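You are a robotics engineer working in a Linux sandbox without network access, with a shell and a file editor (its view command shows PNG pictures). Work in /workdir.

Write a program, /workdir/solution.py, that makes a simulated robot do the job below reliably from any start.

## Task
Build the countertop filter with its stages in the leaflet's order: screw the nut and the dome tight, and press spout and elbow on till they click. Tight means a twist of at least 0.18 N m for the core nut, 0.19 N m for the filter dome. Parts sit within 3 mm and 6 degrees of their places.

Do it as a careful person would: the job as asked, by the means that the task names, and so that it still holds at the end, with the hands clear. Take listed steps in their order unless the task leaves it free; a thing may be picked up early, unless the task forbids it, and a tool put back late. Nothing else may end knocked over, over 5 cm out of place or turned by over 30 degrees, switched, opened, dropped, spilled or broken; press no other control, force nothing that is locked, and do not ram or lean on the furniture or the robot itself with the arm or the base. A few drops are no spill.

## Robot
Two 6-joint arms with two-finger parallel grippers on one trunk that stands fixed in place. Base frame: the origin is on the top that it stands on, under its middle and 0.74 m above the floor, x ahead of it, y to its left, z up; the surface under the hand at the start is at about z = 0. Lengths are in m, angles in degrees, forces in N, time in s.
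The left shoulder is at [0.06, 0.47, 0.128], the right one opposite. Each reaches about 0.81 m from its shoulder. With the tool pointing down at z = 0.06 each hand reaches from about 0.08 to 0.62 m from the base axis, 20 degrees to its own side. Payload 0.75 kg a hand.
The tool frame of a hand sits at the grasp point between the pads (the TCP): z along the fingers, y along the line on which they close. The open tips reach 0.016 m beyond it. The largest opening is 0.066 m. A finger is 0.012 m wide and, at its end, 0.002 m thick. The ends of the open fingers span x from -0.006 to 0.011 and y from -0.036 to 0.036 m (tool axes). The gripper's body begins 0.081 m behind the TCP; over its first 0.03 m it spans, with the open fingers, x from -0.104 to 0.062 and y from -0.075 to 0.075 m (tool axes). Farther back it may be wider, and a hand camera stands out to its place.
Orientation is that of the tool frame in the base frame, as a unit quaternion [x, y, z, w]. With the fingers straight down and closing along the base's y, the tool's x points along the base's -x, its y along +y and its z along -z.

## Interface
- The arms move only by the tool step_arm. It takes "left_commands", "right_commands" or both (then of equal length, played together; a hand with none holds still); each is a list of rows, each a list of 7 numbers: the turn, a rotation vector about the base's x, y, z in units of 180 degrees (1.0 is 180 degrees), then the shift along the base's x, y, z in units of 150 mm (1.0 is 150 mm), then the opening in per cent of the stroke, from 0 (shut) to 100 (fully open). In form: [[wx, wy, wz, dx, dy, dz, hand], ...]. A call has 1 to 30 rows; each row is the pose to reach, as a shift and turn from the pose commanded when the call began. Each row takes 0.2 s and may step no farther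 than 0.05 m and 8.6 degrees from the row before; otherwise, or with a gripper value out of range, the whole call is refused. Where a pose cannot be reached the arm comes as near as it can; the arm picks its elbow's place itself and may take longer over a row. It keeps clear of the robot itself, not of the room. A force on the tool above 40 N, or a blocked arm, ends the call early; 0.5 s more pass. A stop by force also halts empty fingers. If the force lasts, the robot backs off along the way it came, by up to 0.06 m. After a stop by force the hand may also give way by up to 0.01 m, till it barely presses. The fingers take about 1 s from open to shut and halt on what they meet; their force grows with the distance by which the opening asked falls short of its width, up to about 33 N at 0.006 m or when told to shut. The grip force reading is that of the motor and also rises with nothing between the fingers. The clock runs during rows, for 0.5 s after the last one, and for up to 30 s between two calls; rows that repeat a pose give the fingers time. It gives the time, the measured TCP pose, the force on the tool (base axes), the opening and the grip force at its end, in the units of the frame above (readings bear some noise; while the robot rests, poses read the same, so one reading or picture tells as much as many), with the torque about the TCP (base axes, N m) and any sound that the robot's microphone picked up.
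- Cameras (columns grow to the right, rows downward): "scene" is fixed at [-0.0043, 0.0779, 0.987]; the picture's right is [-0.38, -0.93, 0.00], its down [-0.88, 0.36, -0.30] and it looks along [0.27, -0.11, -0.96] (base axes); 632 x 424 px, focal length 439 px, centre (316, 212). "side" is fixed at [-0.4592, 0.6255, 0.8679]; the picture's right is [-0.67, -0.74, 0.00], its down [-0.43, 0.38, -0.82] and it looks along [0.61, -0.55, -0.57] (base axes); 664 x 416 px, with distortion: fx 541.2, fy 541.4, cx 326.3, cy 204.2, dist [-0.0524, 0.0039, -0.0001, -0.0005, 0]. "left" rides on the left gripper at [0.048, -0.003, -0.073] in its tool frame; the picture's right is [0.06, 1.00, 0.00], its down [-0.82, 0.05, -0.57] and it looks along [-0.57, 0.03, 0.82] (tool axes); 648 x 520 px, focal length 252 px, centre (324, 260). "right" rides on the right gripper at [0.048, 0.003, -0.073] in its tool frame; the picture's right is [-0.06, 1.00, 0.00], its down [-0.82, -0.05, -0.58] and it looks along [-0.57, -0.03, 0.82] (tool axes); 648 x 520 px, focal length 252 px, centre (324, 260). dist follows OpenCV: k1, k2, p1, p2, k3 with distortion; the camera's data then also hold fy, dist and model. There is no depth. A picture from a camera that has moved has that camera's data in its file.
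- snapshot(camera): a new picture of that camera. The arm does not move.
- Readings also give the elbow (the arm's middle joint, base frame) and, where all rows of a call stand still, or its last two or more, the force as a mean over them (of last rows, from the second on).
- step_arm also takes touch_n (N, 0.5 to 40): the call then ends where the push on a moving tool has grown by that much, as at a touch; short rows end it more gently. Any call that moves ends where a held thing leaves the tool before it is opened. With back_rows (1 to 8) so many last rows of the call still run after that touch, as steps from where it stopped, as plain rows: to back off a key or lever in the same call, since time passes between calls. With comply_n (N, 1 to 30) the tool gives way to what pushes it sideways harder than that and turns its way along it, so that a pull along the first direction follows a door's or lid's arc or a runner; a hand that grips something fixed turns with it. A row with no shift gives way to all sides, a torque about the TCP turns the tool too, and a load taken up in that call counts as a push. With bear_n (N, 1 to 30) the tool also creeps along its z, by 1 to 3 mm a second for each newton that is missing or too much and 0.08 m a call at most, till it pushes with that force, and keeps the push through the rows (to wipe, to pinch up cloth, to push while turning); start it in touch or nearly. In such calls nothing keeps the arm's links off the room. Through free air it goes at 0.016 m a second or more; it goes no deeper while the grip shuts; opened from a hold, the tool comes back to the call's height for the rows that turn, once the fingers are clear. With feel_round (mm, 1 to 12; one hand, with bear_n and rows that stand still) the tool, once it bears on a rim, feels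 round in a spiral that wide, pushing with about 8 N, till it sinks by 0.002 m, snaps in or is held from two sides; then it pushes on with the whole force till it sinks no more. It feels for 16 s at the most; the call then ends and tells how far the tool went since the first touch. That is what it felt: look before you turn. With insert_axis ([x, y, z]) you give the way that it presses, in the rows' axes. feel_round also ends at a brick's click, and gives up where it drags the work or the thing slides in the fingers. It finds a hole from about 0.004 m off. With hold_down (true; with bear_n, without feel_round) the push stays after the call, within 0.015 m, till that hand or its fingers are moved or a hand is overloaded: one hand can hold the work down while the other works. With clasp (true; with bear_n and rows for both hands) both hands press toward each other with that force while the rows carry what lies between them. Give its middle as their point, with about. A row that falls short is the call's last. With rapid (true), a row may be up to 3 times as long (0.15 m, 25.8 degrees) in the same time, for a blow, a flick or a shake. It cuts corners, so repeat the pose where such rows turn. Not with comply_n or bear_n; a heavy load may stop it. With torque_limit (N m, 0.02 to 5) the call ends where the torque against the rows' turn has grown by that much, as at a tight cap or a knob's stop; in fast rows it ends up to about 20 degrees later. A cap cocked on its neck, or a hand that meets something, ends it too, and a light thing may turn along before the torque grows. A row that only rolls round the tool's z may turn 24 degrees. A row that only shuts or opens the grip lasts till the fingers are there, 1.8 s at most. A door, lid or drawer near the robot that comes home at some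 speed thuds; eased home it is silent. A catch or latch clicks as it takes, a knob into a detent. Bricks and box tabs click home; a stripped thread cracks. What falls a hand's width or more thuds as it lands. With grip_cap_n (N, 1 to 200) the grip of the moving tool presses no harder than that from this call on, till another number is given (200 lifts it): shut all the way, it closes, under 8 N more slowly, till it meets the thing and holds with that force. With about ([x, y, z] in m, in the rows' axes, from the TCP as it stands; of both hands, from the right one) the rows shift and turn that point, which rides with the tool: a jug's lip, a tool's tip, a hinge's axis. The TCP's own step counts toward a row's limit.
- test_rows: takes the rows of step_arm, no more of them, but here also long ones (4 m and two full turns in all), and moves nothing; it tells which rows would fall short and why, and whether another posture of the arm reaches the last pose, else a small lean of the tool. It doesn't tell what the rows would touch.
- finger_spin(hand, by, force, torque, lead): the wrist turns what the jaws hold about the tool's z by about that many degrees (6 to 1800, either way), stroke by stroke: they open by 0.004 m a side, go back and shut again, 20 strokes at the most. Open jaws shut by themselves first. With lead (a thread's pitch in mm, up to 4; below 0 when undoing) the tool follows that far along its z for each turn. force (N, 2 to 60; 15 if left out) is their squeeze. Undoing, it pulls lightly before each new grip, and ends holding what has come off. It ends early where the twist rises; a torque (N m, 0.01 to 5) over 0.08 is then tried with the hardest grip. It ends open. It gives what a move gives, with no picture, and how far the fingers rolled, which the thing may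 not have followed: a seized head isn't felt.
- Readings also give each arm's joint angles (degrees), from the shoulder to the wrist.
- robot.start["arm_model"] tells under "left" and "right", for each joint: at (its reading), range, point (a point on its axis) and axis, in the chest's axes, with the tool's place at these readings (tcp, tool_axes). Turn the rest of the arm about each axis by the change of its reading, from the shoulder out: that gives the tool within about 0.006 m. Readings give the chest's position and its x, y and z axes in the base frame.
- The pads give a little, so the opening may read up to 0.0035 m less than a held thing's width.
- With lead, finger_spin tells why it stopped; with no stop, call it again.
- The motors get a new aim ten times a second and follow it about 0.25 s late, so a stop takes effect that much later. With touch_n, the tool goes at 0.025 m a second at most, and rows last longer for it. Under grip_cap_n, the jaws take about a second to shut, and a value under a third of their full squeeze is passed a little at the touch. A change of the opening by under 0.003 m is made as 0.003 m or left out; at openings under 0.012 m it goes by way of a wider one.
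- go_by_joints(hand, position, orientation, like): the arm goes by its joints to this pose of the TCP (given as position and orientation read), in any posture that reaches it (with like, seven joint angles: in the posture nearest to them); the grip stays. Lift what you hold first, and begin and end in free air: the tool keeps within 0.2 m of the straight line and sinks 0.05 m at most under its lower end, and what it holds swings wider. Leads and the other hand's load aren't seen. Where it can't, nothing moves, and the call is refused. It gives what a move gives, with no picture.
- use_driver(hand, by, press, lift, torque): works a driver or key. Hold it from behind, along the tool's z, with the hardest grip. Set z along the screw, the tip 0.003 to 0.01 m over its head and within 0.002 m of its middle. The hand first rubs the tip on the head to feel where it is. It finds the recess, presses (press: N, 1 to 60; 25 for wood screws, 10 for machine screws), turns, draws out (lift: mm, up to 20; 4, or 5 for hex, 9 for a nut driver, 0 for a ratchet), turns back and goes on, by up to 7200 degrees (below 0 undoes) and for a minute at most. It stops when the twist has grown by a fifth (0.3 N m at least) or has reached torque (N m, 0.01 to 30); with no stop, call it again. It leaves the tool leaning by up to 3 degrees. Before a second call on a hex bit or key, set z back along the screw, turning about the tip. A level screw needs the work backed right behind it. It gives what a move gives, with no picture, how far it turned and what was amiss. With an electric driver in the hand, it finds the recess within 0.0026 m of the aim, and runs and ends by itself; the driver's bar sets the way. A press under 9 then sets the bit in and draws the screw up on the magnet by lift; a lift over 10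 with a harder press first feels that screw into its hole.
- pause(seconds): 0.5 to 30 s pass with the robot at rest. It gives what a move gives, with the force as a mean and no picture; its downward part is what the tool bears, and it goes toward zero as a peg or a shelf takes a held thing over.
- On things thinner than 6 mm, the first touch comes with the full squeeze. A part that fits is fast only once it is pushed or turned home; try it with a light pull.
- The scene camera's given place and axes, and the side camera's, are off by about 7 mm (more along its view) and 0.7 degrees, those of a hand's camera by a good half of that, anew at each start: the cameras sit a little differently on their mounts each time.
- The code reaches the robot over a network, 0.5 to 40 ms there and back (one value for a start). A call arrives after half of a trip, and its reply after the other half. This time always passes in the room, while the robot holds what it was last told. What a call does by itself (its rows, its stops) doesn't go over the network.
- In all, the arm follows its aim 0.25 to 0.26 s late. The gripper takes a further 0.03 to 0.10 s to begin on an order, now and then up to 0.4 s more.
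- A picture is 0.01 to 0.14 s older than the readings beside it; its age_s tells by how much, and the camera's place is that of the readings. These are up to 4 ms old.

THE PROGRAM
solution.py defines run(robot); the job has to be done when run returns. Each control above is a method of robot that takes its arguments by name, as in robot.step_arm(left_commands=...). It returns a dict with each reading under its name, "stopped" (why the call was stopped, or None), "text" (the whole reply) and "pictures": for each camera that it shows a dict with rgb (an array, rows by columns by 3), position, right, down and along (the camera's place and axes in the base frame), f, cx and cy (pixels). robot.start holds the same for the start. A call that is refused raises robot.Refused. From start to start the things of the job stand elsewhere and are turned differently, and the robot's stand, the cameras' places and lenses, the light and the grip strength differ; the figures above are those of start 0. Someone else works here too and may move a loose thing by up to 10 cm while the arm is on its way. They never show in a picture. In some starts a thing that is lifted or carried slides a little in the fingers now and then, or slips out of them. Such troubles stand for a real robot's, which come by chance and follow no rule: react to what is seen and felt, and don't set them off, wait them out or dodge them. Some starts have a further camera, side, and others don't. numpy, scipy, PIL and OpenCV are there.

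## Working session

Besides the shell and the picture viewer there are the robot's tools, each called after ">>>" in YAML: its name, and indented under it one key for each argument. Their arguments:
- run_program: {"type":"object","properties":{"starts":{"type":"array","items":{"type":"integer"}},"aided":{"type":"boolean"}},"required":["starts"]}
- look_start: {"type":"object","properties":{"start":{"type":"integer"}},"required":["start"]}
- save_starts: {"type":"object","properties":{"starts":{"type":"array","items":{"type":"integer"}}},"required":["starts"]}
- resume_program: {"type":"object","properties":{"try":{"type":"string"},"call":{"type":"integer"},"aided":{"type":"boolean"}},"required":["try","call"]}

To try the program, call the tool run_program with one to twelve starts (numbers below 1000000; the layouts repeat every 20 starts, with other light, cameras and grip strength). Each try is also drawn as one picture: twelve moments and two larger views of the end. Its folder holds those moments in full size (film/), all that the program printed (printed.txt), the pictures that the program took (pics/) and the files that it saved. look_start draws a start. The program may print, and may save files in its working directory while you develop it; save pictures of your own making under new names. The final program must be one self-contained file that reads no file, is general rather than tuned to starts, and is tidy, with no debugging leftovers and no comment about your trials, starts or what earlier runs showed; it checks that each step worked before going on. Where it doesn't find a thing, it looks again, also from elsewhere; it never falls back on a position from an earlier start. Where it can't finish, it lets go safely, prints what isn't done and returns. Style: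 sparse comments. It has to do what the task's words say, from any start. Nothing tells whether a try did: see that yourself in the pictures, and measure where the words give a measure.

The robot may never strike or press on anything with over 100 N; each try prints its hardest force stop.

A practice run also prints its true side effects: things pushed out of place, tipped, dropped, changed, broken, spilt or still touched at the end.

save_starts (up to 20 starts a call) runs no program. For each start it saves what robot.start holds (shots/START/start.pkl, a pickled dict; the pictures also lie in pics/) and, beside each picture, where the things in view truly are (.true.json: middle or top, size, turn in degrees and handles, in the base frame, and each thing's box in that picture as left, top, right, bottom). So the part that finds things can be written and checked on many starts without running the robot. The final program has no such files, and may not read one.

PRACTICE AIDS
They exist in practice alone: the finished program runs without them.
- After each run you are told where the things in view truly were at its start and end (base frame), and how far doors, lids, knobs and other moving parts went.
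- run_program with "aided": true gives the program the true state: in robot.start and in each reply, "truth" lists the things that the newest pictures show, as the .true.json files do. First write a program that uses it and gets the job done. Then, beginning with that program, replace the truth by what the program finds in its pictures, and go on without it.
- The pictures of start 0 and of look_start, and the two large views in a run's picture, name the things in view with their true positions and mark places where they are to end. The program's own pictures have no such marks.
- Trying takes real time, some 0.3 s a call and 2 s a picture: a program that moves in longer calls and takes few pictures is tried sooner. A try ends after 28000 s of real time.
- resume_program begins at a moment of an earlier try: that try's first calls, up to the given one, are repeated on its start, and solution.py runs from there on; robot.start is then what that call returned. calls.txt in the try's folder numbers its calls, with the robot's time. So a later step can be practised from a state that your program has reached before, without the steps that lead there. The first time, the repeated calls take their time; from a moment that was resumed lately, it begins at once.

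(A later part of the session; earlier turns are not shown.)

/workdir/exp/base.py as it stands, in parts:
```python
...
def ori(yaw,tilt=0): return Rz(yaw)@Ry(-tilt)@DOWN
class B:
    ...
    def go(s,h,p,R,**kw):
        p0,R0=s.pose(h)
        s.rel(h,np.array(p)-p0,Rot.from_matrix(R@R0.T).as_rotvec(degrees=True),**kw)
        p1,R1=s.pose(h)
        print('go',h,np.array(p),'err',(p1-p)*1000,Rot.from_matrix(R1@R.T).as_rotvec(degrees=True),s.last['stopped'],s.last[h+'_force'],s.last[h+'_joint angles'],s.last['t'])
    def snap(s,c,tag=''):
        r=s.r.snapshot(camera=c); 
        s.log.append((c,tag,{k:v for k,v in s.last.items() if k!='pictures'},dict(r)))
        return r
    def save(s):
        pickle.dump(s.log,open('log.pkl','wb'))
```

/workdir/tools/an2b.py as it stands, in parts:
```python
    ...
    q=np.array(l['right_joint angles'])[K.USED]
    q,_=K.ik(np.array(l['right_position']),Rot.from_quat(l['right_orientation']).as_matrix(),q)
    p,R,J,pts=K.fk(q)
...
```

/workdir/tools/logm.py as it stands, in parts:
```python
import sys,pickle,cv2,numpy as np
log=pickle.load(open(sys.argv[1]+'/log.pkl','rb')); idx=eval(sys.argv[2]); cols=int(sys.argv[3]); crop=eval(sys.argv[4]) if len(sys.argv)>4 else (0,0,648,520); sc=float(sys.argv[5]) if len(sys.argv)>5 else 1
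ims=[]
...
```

```bash
cd /workdir; cat > tools/fitlib.py <<'E'
import numpy as np, cv2, pickle
from scipy.spatial.transform import Rotation as Rot
np.set_printoptions(precision=2,suppress=True,linewidth=200)
Z=np.array([0,0,1.])
def Rz(a): return Rot.from_euler('z',a,degrees=True).as_matrix()
def rv(v): return Rot.from_rotvec(v).as_matrix()
class View:
    def __init__(s,pic):
        s.rgb=pic['rgb']; s.f=pic['f']; s.c=np.array([pic['cx'],pic['cy']])-0.5
        s.R=Rot.from_matrix(np.c_[pic['right'],pic['down'],pic['along']]).as_matrix(); s.t=np.array(pic['position'])
        s.img=cv2.GaussianBlur(np.log(s.rgb.astype(np.float32)+25),(0,0),0.7)
        s.free=np.ones(s.rgb.shape[:2],bool)
    def px(s,X): return X[...,:2]/np.maximum(X[...,2:],1e-3)*s.f+s.c
def ring(c,r,n,eye=None,z=None):
    a=np.linspace(0,2*np.pi,n,endpoint=False); o=np.c_[np.cos(a),np.sin(a),0*a]
    P=c+r*o; T=np.cross(Z,o); vis=np.ones(n,bool)
    if eye is not None:
        e=eye-P; d=(o*e).sum(1)/np.linalg.norm(e,axis=1)
        vis=d>0.05 if z=='near' else d<-0.05
    return P,T,vis
def walls(c,r,z0,z1,n,eye):
    d=(eye-c)*[1,1,0]; L=np.linalg.norm(d); u=d/L; v=np.cross(Z,u); k=min(r/L,0.999); h=np.sqrt(1-k*k)
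    zs=np.linspace(z0,z1,n)[:,None]*Z
    P=np.vstack([c+r*(k*u+s*h*v)+zs for s in(1,-1)])
    T=np.vstack([np.tile(s*Z,(n,1)) for s in(1,-1)])
    return P,T,np.full(2*n,L>1.1*r)
def join(*parts): return tuple(np.concatenate(a) for a in zip(*parts))
def edges(v,uv,nrm,width):
    d=np.arange(-width-1.5,width+1.6,0.5)
    tan=nrm[:,::-1]*[1,-1]; prof=0
    for o in(-1,0,1):
        m=(uv[:,None]+d[None,:,None]*nrm[:,None]+o*tan[:,None]).astype(np.float32)
        prof=prof+cv2.remap(v.img,m[...,0],m[...,1],cv2.INTER_CUBIC,borderMode=cv2.BORDER_REPLICATE)/3
    g=np.linalg.norm(prof[:,2:]-prof[:,:-2],axis=2); d=d[1:-1]
    peak=(g[:,1:-1]>=g[:,:-2])&(g[:,1:-1]>g[:,2:])
    sc=np.where(peak,np.sqrt(g[:,1:-1])*np.exp(-0.5*(d[1:-1]/width)**2),0)
    k=sc.argmax(1)+1; i=np.arange(len(uv)); a,b,c=g[i,k-1],g[i,k],g[i,k+1]
    off=d[k]+0.25*(a-c)/np.minimum(a-2*b+c,-1e-9)
    return off,np.where(sc.max(1)>0,b,0)
def fit(items,x0,sig,widths=(6,4,3,2,2),prior=None):
    """items: (view, f) with f(x)-> camera-frame points, tangents, visible"""
    x=np.array(x0,float); sig=np.array(sig,float); prior=x.copy() if prior is None else prior
    for w in widths:
        L=[];info=[]
        for v,f in items:
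            P,T,vis=f(x); uv=v.px(P); t=v.px(P+1e-4*T)-uv; t/=np.linalg.norm(t,axis=1)[:,None]+1e-12; n=t[:,::-1]*[1,-1]
            H,W=v.free.shape
            ok=vis&(P[:,2]>0.01)&(uv[:,0]>3)&(uv[:,0]<W-4)&(uv[:,1]>3)&(uv[:,1]<H-4)
            ok[ok]=v.free[uv[ok,1].round().astype(int),uv[ok,0].round().astype(int)]
            if ok.sum()==0: info.append(None); continue
            off,g=edges(v,uv[ok],n[ok],w)
            J=np.stack([((v.px(f(x+1e-3*sig[k]*np.eye(len(x))[k])[0])-uv)*n).sum(1)[ok]*1e3 for k in range(len(x))],1)
            L.append((J,off,np.clip(g/0.12,0,1)**2)); info.append((uv[ok],n[ok],off,g,ok))
        J,off,wt=[np.concatenate(a) for a in zip(*L)]
        d=np.zeros(len(x))
        for it in range(6):
            r=off-J@d; sc=max(0.4,w*0.5*0.7**it); ww=wt/(1+(r/sc)**2)**2/0.6**2
            A=J.T@(J*ww[:,None])+np.eye(len(x))
            d=np.linalg.solve(A,J.T@(ww*off)+(prior-x)/sig)
        x=x+d*sig
    r=off-J@d
    return x,np.sqrt(np.diag(np.linalg.inv(A)))*sig,info,np.mean((np.abs(r)<0.8)&(wt>0.1))
def draw(v,info,sc=2,crop=None):
    im=cv2.resize(v.rgb[...,::-1],None,fx=sc,fy=sc,interpolation=cv2.INTER_CUBIC)
    if info is not None:
        for uv,n,o,g in zip(*info[:4]):
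            p=((uv+0.5)*sc-0.5).round().astype(int)
            cv2.circle(im,tuple(map(int,p)),1,(0,255,0) if abs(o)<0.8 and g>0.04 else (0,0,255),-1)
    if crop is not None: im=im[int(crop[1]*sc):int(crop[3]*sc),int(crop[0]*sc):int(crop[2]*sc)]
    return im
def grid(ims,cols,out):
    h=max(i.shape[0] for i in ims); w=max(i.shape[1] for i in ims)
    M=np.zeros(((len(ims)+cols-1)//cols*h,cols*w,3),np.uint8)
    for k,i in enumerate(ims): M[k//cols*h:k//cols*h+i.shape[0],k%cols*w:k%cols*w+i.shape[1]]=i
    cv2.imwrite(out,M)
def loadlog(d): return pickle.load(open(d+'/log.pkl','rb'))
E
cat > tools/c1.py <<'E'
exec(open('tools/fitlib.py').read())
from scipy.optimize import least_squares
log=loadlog('runs/004_start3'); log1=loadlog('runs/002_start3')
# hand-picked: blue nipple top, orange nipple top, core foot centre, core top
ims=[]
for i,crop in [(1,(160,0,480,320)),(2,(100,0,520,440)),(4,(70,0,530,460))]:
    v=View(log[i][3]['pictures']['right']); ims.append(draw(v,None,1.5 if i>1 else 2,crop))
grid(ims,3,'v/a.png')
B=np.array([0.214,0.047,0]);RB=Rz(-37)
pts={1:[(205,90),(393,187),(312,133),(307,303)],2:[(150,44),(412,172),(310,108),(314,428)],4:[(175,162),(403,207),(316,178),(337,452)],0:None}
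def res(x):
    out=[]
    for k,i in enumerate([1,2,4]):
        v=View(log[i][3]['pictures']['right']); R=rv(x[6*k:6*k+3])@v.R; t=v.t+x[6*k+3:6*k+6]
        a=x[18:]; X=np.array([[a[0],a[1],a[2]],[a[3],a[4],a[5]],[0,0,a[6]],[0,0,0.164]])@RB.T+B
        out+=list((v.px((X-t)@R)-pts[i]).ravel())+list(x[6*k:6*k+3]/0.05)+list(x[6*k+3:6*k+6]/0.005)
    return out
r=least_squares(res,np.r_[np.zeros(18),0.06,-0.02,0.04,-0.06,0.02,0.04,0.03])
print(r.x[18:]*1000, r.cost)
for k in range(3): print(np.degrees(r.x[6*k:6*k+3]),r.x[6*k+3:6*k+6]*1000)
E
python3 tools/c1.py
```

```text
[ 60.56 -10.11  46.77 -62.69  19.72  46.09  42.59] 4.0861129999119745
[ 2.38 -0.84  0.31] [-4.11 -0.64 -0.14]
[1.95 0.34 0.33] [-3.7   0.85  2.64]
[2.45 1.69 1.29] [0.95 0.34 2.15]
```

View /workdir/v/a.png

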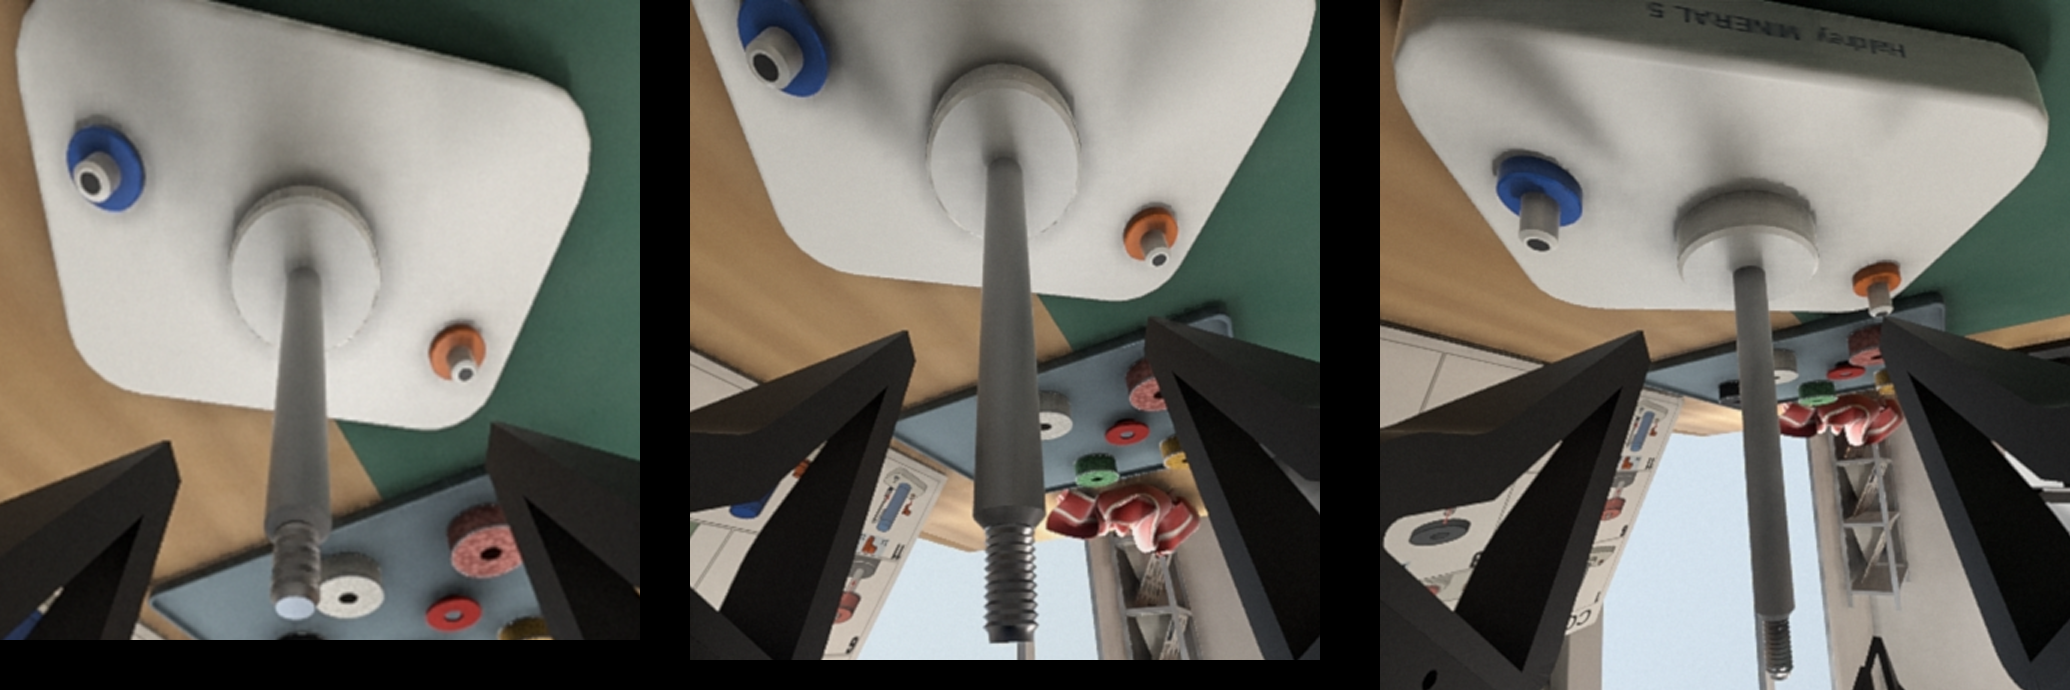

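```bash
cd /workdir; cat > tools/c2.py <<'E'
exec(open('tools/fitlib.py').read())
log=loadlog('runs/004_start3'); log1=loadlog('runs/002_start3')
V=[View(log[i][3]['pictures']['right']) for i in (0,1,2,3,4)]+[View(l[3]['pictures']['right']) for l in log1 if l[0]=='right'][1:6]
for v in V:
    m=np.zeros((520,648),np.uint8)
    cv2.fillPoly(m,[np.array([(252,215),(255,240),(180,480),(140,520),(0,520),(0,280),(120,270)]),np.array([(400,205),(400,235),(490,470),(520,520),(648,520),(648,250),(520,245)])],1); v.free=m==0
B=np.array([0.214,0.047,0]);RB=Rz(-37)
G=dict(rc=.025,H=.026,rho=.003,zb=0.002,rb=.024,hb=.038,r=.0058,hs=.146,rs=.004,bx=.060,by=-.012,ox=-.062,oy=.02,cb=.011,co=.011,hc=.030,nb=.005,no=.004,hnb=.046,hno=.046,hx=.085,hy=.06)
names=list(G)
def slab(hx,hy,rc,z0,z1,rho,eye):
    P=[];N=[]
    for k,(sx,sy) in enumerate([(1,1),(-1,1),(-1,-1),(1,-1)]):
        c=np.array([sx*(hx-rc),sy*(hy-rc),0])
        for a in np.radians(90*k+np.linspace(10,80,6)): n=np.array([np.cos(a),np.sin(a),0]); P.append(c+rc*n); N.append(n)
        a=np.radians(90*k+90); n=np.array([np.cos(a),np.sin(a),0]); c2=c*([-1,1,1] if k%2==0 else [1,-1,1])
        for u in np.linspace(0,1,24 if k%2==0 else 14): P.append(c+(c2-c)*u+rc*n); N.append(n)
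    P,N=np.array(P),np.array(N)
    out=((eye-P)*N).sum(1); C=P-rho*N; C[:,2]=np.where(out>0,z0+rho,z1-rho)
    a=((eye-C)*N).sum(1); b=eye[2]-C[:,2]; L=np.hypot(a,b)
    m=(b/L)[:,None]*N-(a/L)[:,None]*Z
    return C+rho*m,np.cross(Z,N),np.abs(out)>0.01
def base(g,eye):
    o=np.zeros(3); b=np.array([g['bx'],g['by'],0]); r=np.array([g['ox'],g['oy'],0])
    parts=[slab(g['hx'],g['hy'],g['rc'],g['zb'],g['H'],g['rho'],eye),
      ring(g['hb']*Z,g['rb'],30),ring(g['H']*Z,g['rb'],30,eye,'near'),
      walls(o,g['r'],0.06,0.138,16,eye),walls(o,g['rs'],0.15,0.161,4,eye),ring(0.164*Z,g['rs']-0.0006,10,eye,'far'),ring(g['hs']*Z,g['r'],10,eye,'near')]
    for c,rc,rn,hn in((b,g['cb'],g['nb'],g['hnb']),(r,g['co'],g['no'],g['hno'])):
        parts+=[ring(c+g['hc']*Z,rc,20,eye,'far'),ring(c+g['H']*Z,rc,20,eye,'near'),walls(c,rn,g['hc']+0.003,hn-0.002,3,eye),ring(c+hn*Z,rn*0.55,10)]
    return join(*parts)
n=len(V)
def mk(k):
    v=V[k]
    def f(x):
        R=rv(x[6*k:6*k+3])@v.R; t=v.t+x[6*k+3:6*k+6]
        P,T,vis=base(dict(zip(names,x[6*n:])),RB.T@(t-B))
        return (P@RB.T+B-t)@R,T@RB.T@R,vis
    return v,f
x=np.r_[np.tile([0.04,0,0.005,-0.003,0,0.001],n),list(G.values())]
sig=np.r_[np.tile([.05]*3+[.01]*3,n),[0.004]*(len(G)-2),1e-5,1e-5]
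for k in range(n):
    v,f=mk(k)
    def f1(y): z=x.copy(); z[6*k:6*k+6]=y; return f(z)
    x[6*k:6*k+6]=fit([(v,f1)],x[6*k:6*k+6],sig[:6],widths=(14,10,8,6,5))[0]
x,sd,info,q=fit([mk(k) for k in range(n)],x,sig,widths=(6,5,4,4,3,3,2,2))
print(q); print({a:(round(b*1e3,1),round(c*1e3,2)) for a,b,c in zip(names,x[6*n:].tolist(),sd[6*n:].tolist())})
for k in range(n): print(np.degrees(x[6*k:6*k+3]),x[6*k+3:6*k+6]*1000)
grid([draw(V[k],info[k],1.5,(70,0,530,440)) for k in (0,1,2,4,8,9)],3,'v/a.png')
E
time python3 tools/c2.py
```

```text
0.8343585237258347
{'rc': (25.8, 0.16), 'H': (24.5, 0.2), 'rho': (2.8, 0.27), 'zb': (2.6, 0.21), 'rb': (24.9, 0.05), 'hb': (37.0, 0.19), 'r': (5.7, 0.03), 'hs': (147.1, 0.12), 'rs': (3.7, 0.04), 'bx': (62.1, 0.08), 'by': (-19.7, 0.1), 'ox': (-61.9, 0.08), 'oy': (20.0, 0.09), 'cb': (10.3, 0.05), 'co': (10.3, 0.06), 'hc': (29.7, 0.19), 'nb': (4.8, 0.05), 'no': (4.4, 0.07), 'hnb': (43.6, 0.19), 'hno': (43.6, 0.19), 'hx': (85.0, 0.01), 'hy': (60.0, 0.01)}
[ 0.61 -0.26 -4.3 ] [-8.38  7.75  4.99]
[ 0.75  0.12 -4.31] [-9.48  0.06  4.54]
[ 1.    0.79 -4.19] [-9.79 -0.67  3.91]
[ 1.52  2.29 -3.32] [-10.51  -1.93   2.2 ]
[ 1.53  2.03 -3.44] [-10.98  -2.02   2.49]
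[ 0.61 -0.41 -4.38] [-9.49  7.79  4.91]
[ 0.65 -0.22 -4.32] [-8.78  7.45  5.01]
[ 1.22  1.86 -3.75] [-10.54  -0.7    3.56]
[ 1.37  1.97 -3.7 ] [-10.69  -1.42   3.31]
[ 1.69  3.   -2.68] [-10.4   -2.21   2.64]
real	0m8.496s
user	0m9.378s
sys	0m0.148s
```

View /workdir/v/a.png

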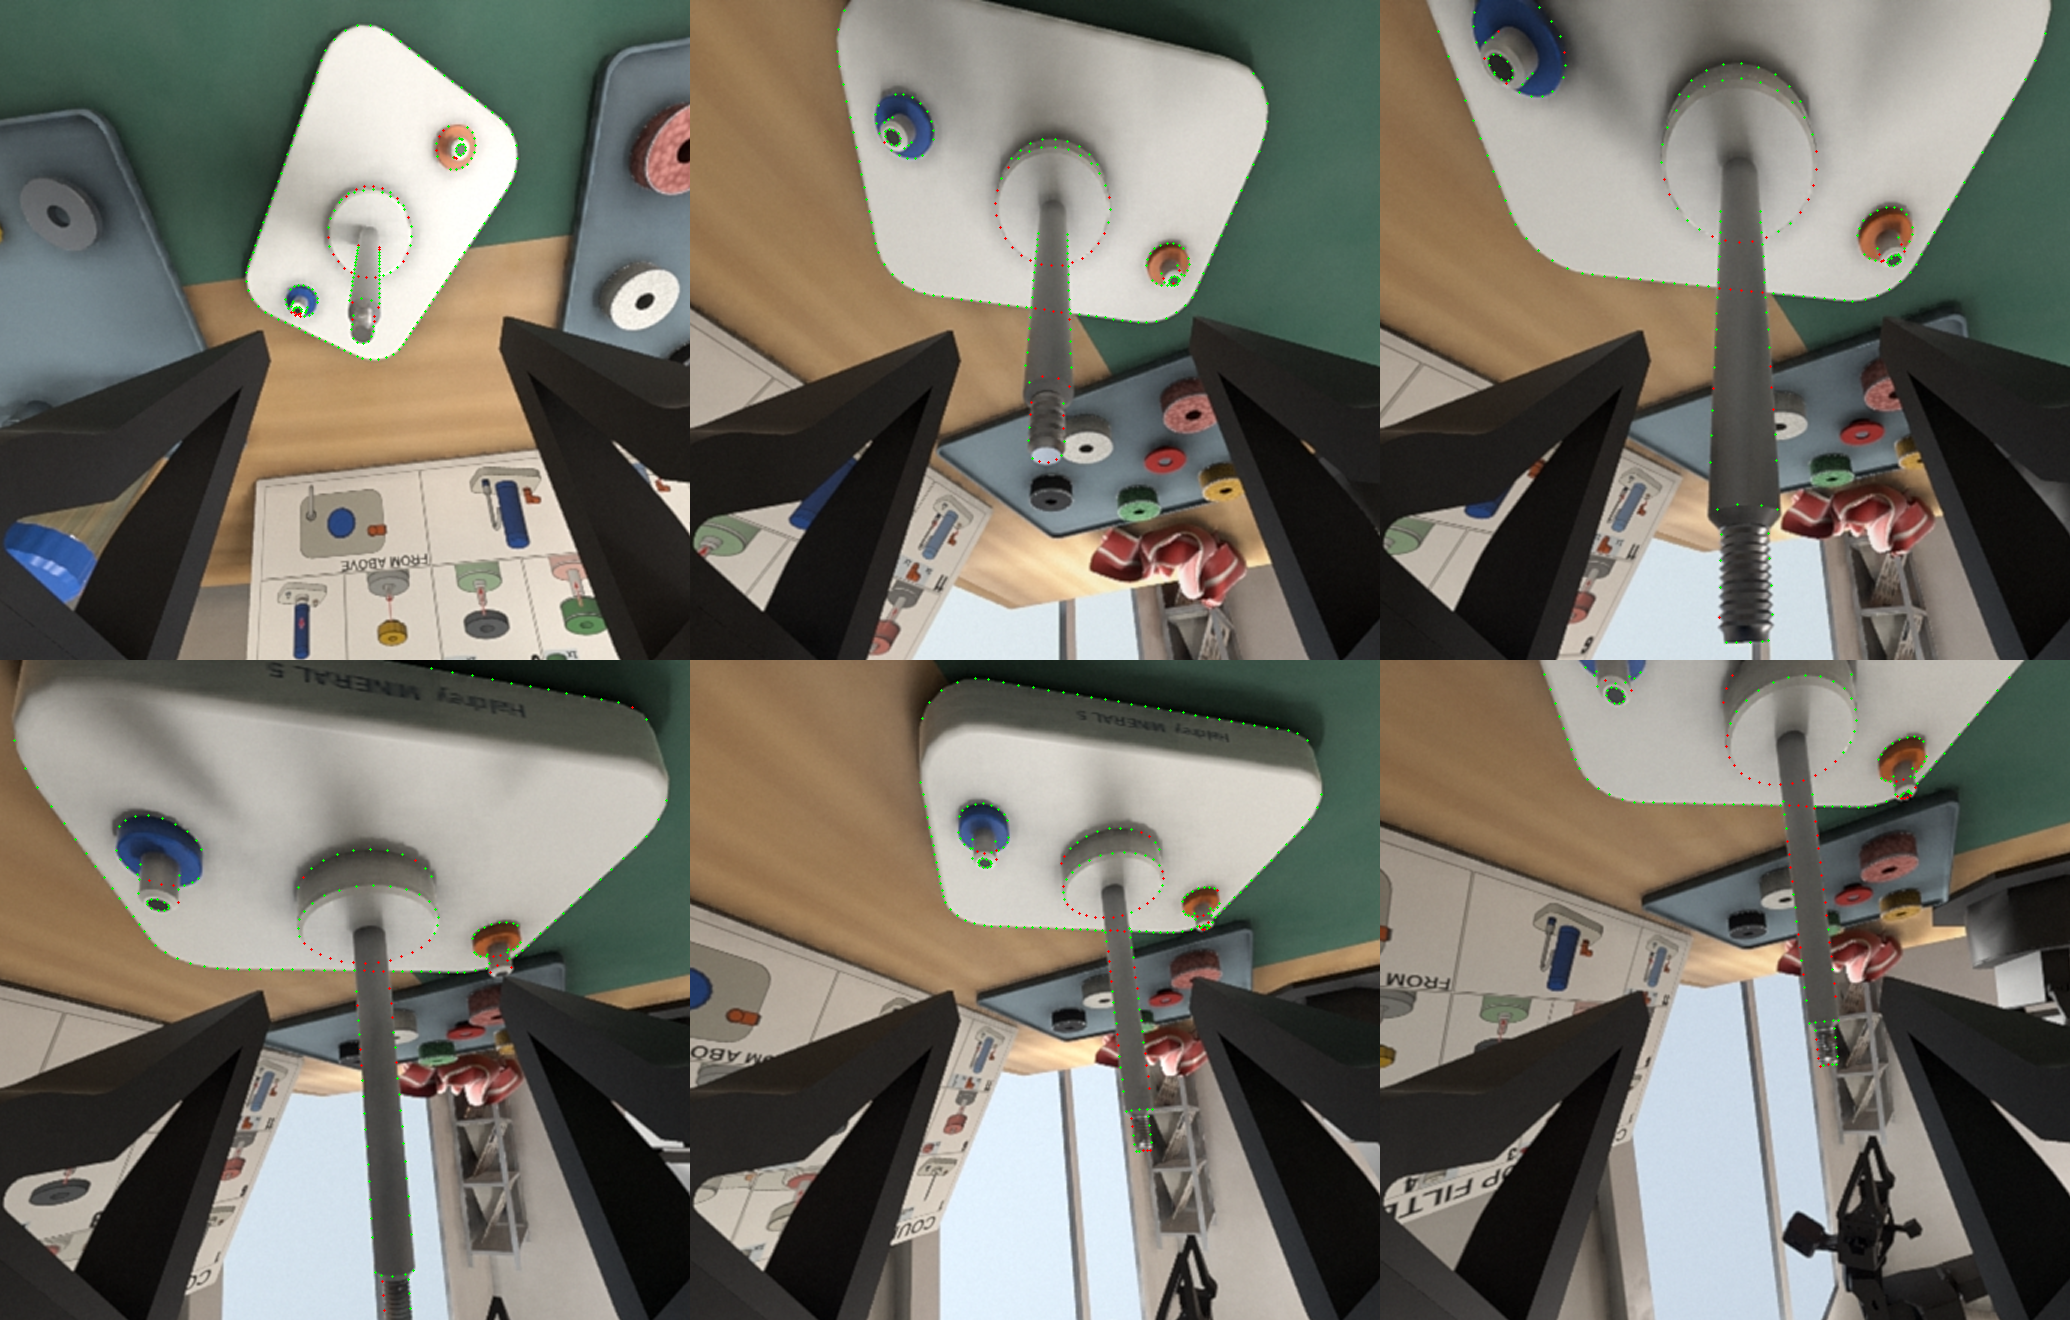

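```bash
cd /workdir; sed -i 's/s.img=cv2.GaussianBlur(np.log(s.rgb.astype(np.float32)+25),(0,0),0.7)/s.img=cv2.GaussianBlur(s.rgb.astype(np.float32),(0,0),0.7)/; s/g=np.linalg.norm(prof\[:,2:\]-prof\[:,:-2\],axis=2); d=d\[1:-1\]/g=np.linalg.norm(prof[:,2:]-prof[:,:-2],axis=2)\/(prof.mean((1,2))[:,None]+25); d=d[1:-1]/' tools/fitlib.py; python3 tools/c2.py | head -2
cat > tools/c3.py <<'E'
exec(open('tools/fitlib.py').read())
from scipy.optimize import least_squares
def mount(h):
    s=1 if h=='left' else -1
    R=Rot.from_matrix(np.array([[0.06*s,0.9982,0],[-0.8175,0.049*s,-0.574],[-0.574,0.0345*s,0.8182]]).T).as_matrix()
    return R,np.array([0.0477,-0.0029*s,-0.0726])
R,t=mount('right')
def px(X): c=(X-t)@R; return c[...,:2]/c[...,2:]*252.4+[323.5,259.5]
for nm,l,r in [('A',(244,221),(406,211)),('B',(249.5,240),(403.5,231)),('C',(181,458),(489,452)),('D',(125,269),(530,252))]:
    def res(x):
        y=0.033 if nm in 'ABC' else 0.042
        return np.r_[px(np.array([x[0],x[2]-y,x[1]]))-l,px(np.array([x[0],x[2]+y,x[1]]))-r]
    o=least_squares(res,[0,0,0]); print(nm,o.x*1000,o.fun)
log1=loadlog('runs/002_start3'); L=[l for l in log1 if l[0]=='right']
print([l[2]['right_opening'] for l in L])
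ims=[draw(View(l[3]['pictures']['right']),None,3,(100,190,430,400)) for l in L[6:9]]
ims.append(draw(View(pickle.load(open('shots/2/start.pkl','rb'))['pictures']['right']),None,3,(100,170,430,380)))
grid(ims,2,'v/a.png')
E
python3 tools/c3.py
```

```text
0.8489240228370664
{'rc': (25.7, 0.15), 'H': (24.0, 0.2), 'rho': (2.6, 0.26), 'zb': (2.2, 0.2), 'rb': (25.0, 0.05), 'hb': (36.6, 0.18), 'r': (5.8, 0.03), 'hs': (146.9, 0.12), 'rs': (3.7, 0.04), 'bx': (62.2, 0.08), 'by': (-19.9, 0.09), 'ox': (-62.0, 0.08), 'oy': (20.1, 0.09), 'cb': (10.4, 0.05), 'co': (10.4, 0.06), 'hc': (29.4, 0.18), 'nb': (4.8, 0.04), 'no': (4.5, 0.06), 'hnb': (43.3, 0.18), 'hno': (43.2, 0.18), 'hx': (85.0, 0.01), 'hy': (60.0, 0.01)}
A [ 3.27 21.55  0.47] [-0.03 -0.54  0.03  0.53]
B [-5.9  21.68  0.62] [-0.02 -0.47  0.02  0.46]
C [-17.65 -52.41   0.75] [ 0.01  0.45 -0.01 -0.43]
D [ 17.51 -29.95   0.75] [ 0.07  1.45 -0.07 -1.37]
[0.066, 0.066, 0.066, 0.066, 0.066, 0.066, 0.066, 0.0, 0.033, 0.066]
```

View /workdir/v/a.png

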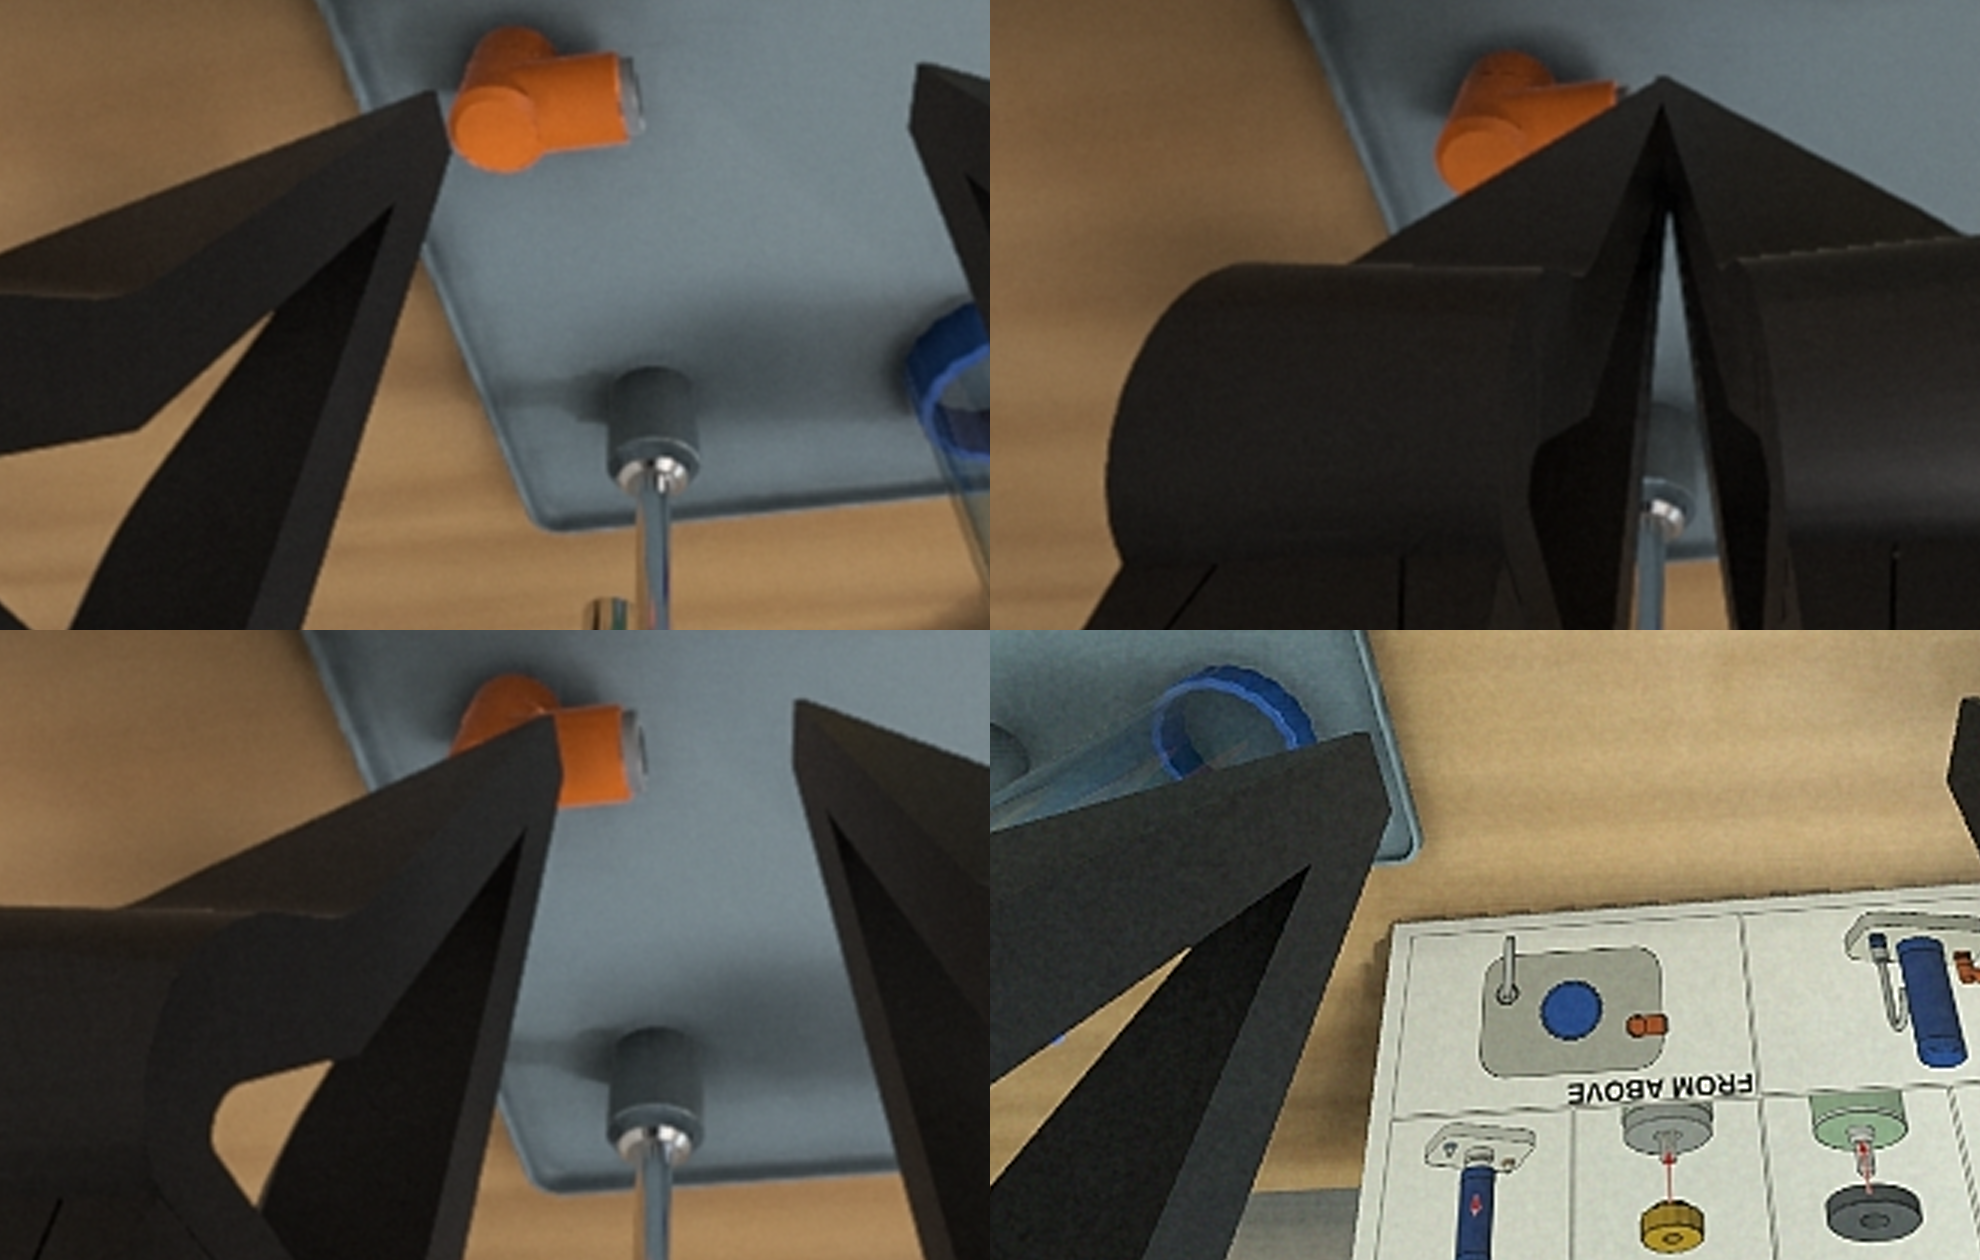

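```bash
cd /workdir; cat > tools/c4.py <<'E'
exec(open('tools/fitlib.py').read())
def mount(h):
    s=1 if h=='left' else -1
    R=Rot.from_matrix(np.array([[0.06*s,0.9982,0],[-0.8175,0.049*s,-0.574],[-0.574,0.0345*s,0.8182]]).T).as_matrix()
    return R,np.array([0.0477,-0.0029*s,-0.0726])
# corner points (x, y beyond the half opening, z)
G=np.array([[0.0055,0.0005,0.016],[-0.004,0,0.016],[-0.0155,0.002,-0.05],[0.0185,0.010,-0.028]])
def seg(a,b,n,lo=0.05,hi=0.95):
    u=np.linspace(lo,hi,n)[:,None]; return a+u*(b-a),np.tile((b-a)/np.linalg.norm(b-a),(n,1)),np.ones(n,bool)
def fingers(G,o):
    out=[]
    for s in(1,-1):
        A,B,C,D=(G+[0,o/2,0])*[1,s,1]
        if s>0: out+=[seg(A,B,6,.2,.8),seg(B,C,20),seg(D,A,16,0.25,0.95)]
        else: out+=[seg(B,A,6,.2,.8),seg(C,B,20),seg(A,D,16,0.05,0.75)]
    return join(*out)
def coarse(v,h,o):
    R,t=mount(h); P,T,_=fingers(G,o)
    g=cv2.GaussianBlur(np.log(v.img.max(2)+15),(0,0),1.6); gx=cv2.Sobel(g,cv2.CV_32F,1,0)/8; gy=cv2.Sobel(g,cv2.CV_32F,0,1)/8
    a=np.arange(-0.009,0.0091,0.00075); d=np.stack(np.meshgrid(a,a,np.arange(-0.018,0.0181,0.001)),-1).reshape(-1,3)
    C=(P-t)@R; uv=v.px(C); tt=v.px(C+1e-4*T@R)-uv; tt/=np.linalg.norm(tt,axis=1)[:,None]; n=tt[:,::-1]*[1,-1]
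    uv=v.px(C[None]-d[:,None]); u=np.clip(uv[...,0].round().astype(int),0,647); w=np.clip(uv[...,1].round().astype(int),0,519)
    s=np.tanh(-(gx[w,u]*n[:,0]+gy[w,u]*n[:,1])/0.1).mean(1)
    k=s.argmax(); return R@d[k],s[k],s.min()
D=[]
for s in range(20):
    st=pickle.load(open(f'shots/{s}/start.pkl','rb'))
    for h in('left','right'): D.append((h,[(View(st['pictures'][h]),0.066)]))
L=[l for l in loadlog('runs/002_start3') if l[0]=='right']
D[7][1].extend([(View(l[3]['pictures']['right']),l[2]['right_opening']) for l in (L[6],L[8],L[8],L[8])])
X=[]
for h,vs in D:
    d,s,m=coarse(vs[0][0],h,0.066); X.append(np.r_[0,0,0,d])
X=np.array(X); print(s,m)
def mk(h,v,o,sl,gs):
    def f(x):
        R,t=mount(h); y=x[sl]; R=rv(y[:3])@R; t=t+y[3:]
        P,T,vis=fingers(x[gs].reshape(4,3) if gs else G,o); return (P-t)@R,T@R,vis
    return v,f
sig=[.007]*3+[.004]*3
for rnd in range(3):
    Q=[]
    for k,(h,vs) in enumerate(D):
        X[k],sd,info,q=fit([mk(h,v,o,slice(0,6),None) for v,o in vs],X[k],sig,widths=(5,3,2),prior=np.zeros(6)); Q.append(q)
    print('q',np.round(np.sort(Q)[:5],2),np.mean(Q),'mean',np.degrees(X[:,:3].mean(0)),X[:,3:].mean(0)*1e3,'sd',np.degrees(X[:,:3].std(0)),X[:,3:].std(0)*1e3)
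    if rnd==2: break
    sel=[0,3,4,5,7,9,12,14,17,18,21,22,27,30]
    n=len(sel); G=G-X[:,3:].mean(0)*[1,0,1]; X[:,3:]-=X[:,3:].mean(0)*[1,0,1]
    x=np.r_[X[sel].ravel(),G.ravel()]
    x,sd,info,q=fit([mk(D[k][0],v,o,slice(6*i,6*i+6),slice(6*n,None)) for i,k in enumerate(sel) for v,o in D[k][1]],x,np.r_[np.tile(sig,n),[.002]*12],widths=(4,3,2),prior=np.r_[np.tile(X[sel].mean(0),n),G.ravel()])
    G=x[6*n:].reshape(4,3); X[sel]=x[:6*n].reshape(n,6); print(G*1e3,q)
print(X[6:8,:3]*57.3,X[6:8,3:]*1e3,sd[:3]*57.3,sd[3:6]*1e3)
Rm=np.array([mount(h)[0].T@x[3:] for (h,_),x in zip(D,X)]); print(Rm.std(0)*1e3,np.abs(Rm).max(0)*1e3)
E
time python3 tools/c4.py
```

```text
0.8288861122306839 -0.15752704773571827
q [0.43 0.5  0.51 0.52 0.56] 0.6680952380952381 mean [ 0.11 -0.81  0.04] [-1.27 -0.08 -1.81] sd [0.59 0.2  0.36] [3.08 2.48 4.19]
[[  8.87   0.67  16.45]
 [ -0.77   0.05  14.74]
 [-21.43   5.89 -45.32]
 [ 17.46  17.69 -23.3 ]] 0.9821428571428571
q [0.57 0.95 0.95 0.98 0.98] 0.9779761904761906 mean [-0.07 -0.56  0.02] [ 1.29 -0.31 -0.82] sd [0.22 0.22 0.29] [3.32 1.95 4.84]
[[  7.98   0.44  16.7 ]
 [ -1.82  -0.03  15.35]
 [-23.08   6.05 -44.35]
 [ 15.77  18.62 -22.11]] 0.9814814814814815
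q [0.62 0.96 0.96 0.98 0.98] 0.980952380952381 mean [-0.07 -0.42  0.02] [-0.1  -0.31 -0.07] sd [0.25 0.22 0.3 ] [3.36 2.   4.83]
[[ 0.17 -0.15 -0.28]
 [ 0.44 -0.49  0.29]] [[ 0.77 -0.62  0.87]
 [ 5.72  0.63 -6.73]] [0.11 0.13 0.09] [0.14 0.22 0.19]
[2.04 2.62 5.26] [ 5.71  5.41 16.12]
real	0m8.733s
user	0m8.787s
sys	0m0.759s
```

```bash
cd /workdir; cat > exp/e4.py <<'E'
def run(robot):
    b=B(robot)
    T={t['name']:np.array(t['centre']) for t in robot.start['truth']}
    base=T['filter base'].copy(); base[2]=0
    Z=np.array([0,0,1.])
    b.go('left',[0.25,0.35,0.28],ori(0)); b.go('right',[0.25,-0.35,0.28],ori(0))
    b.go('left',[0.16,0.52,0.28],ori(0)); b.go('right',[0.2,-0.5,0.28],ori(0)); b.snap('scene'); b.snap('side')
    for h,s in(('left',1),('right',-1)):
        sh=np.array([0.06,0.47*s,0]); u=base-sh; a=np.degrees(np.arctan2(u[1],u[0])); u/=np.linalg.norm(u); v=np.cross(Z,u)
        b.go(h,[0.25,0.3*s,0.28],ori(a))
        for du,dv,z,dy,t in [(-0.04,0,0.24,0,0),(-0.03,0.06,0.22,0,0),(-0.03,-0.06,0.22,0,0),(0,0,0.21,60,0),(0,0,0.21,-60,0),(0,0,0.22,0,0),(0,0,0.2,0,0),(-0.04,0,0.21,0,30),(-0.06,0,0.13,0,35),(-0.06,0,0.22,0,10)]:
            b.go(h,base+du*u+dv*v+z*Z,ori(a+dy,t)); b.snap(h,'base')
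        names=['core seal','sediment stage','alloy stage','carbon stage'] if s>0 else ['filter dome','spout','inlet elbow','core nut','pressure plate']
        for n in names:
            p=T[n].copy(); d=p-sh; a=np.degrees(np.arctan2(d[1],d[0])); p[2]=0.23 if n in('filter dome','spout') else 0.1
            if n=='inlet elbow': b.go(h,[p[0]-0.03,p[1],0.23],ori(a))
            if n=='core seal': b.go(h,[p[0],p[1],0.23],ori(a))
            b.go(h,p,ori(a)); b.snap(h,n)
        b.go(h,[0.2,0.3*s,0.28],ori(0))
    b.save(); pickle.dump(dict(robot.start),open('start.pkl','wb'))
E
cat exp/base.py exp/e4.py > solution.py; sed -i 's/^        print(.go.*/        if s.last["stopped"]: print(h,p,s.last["stopped"])/' solution.py
```

```text
(no output)
```

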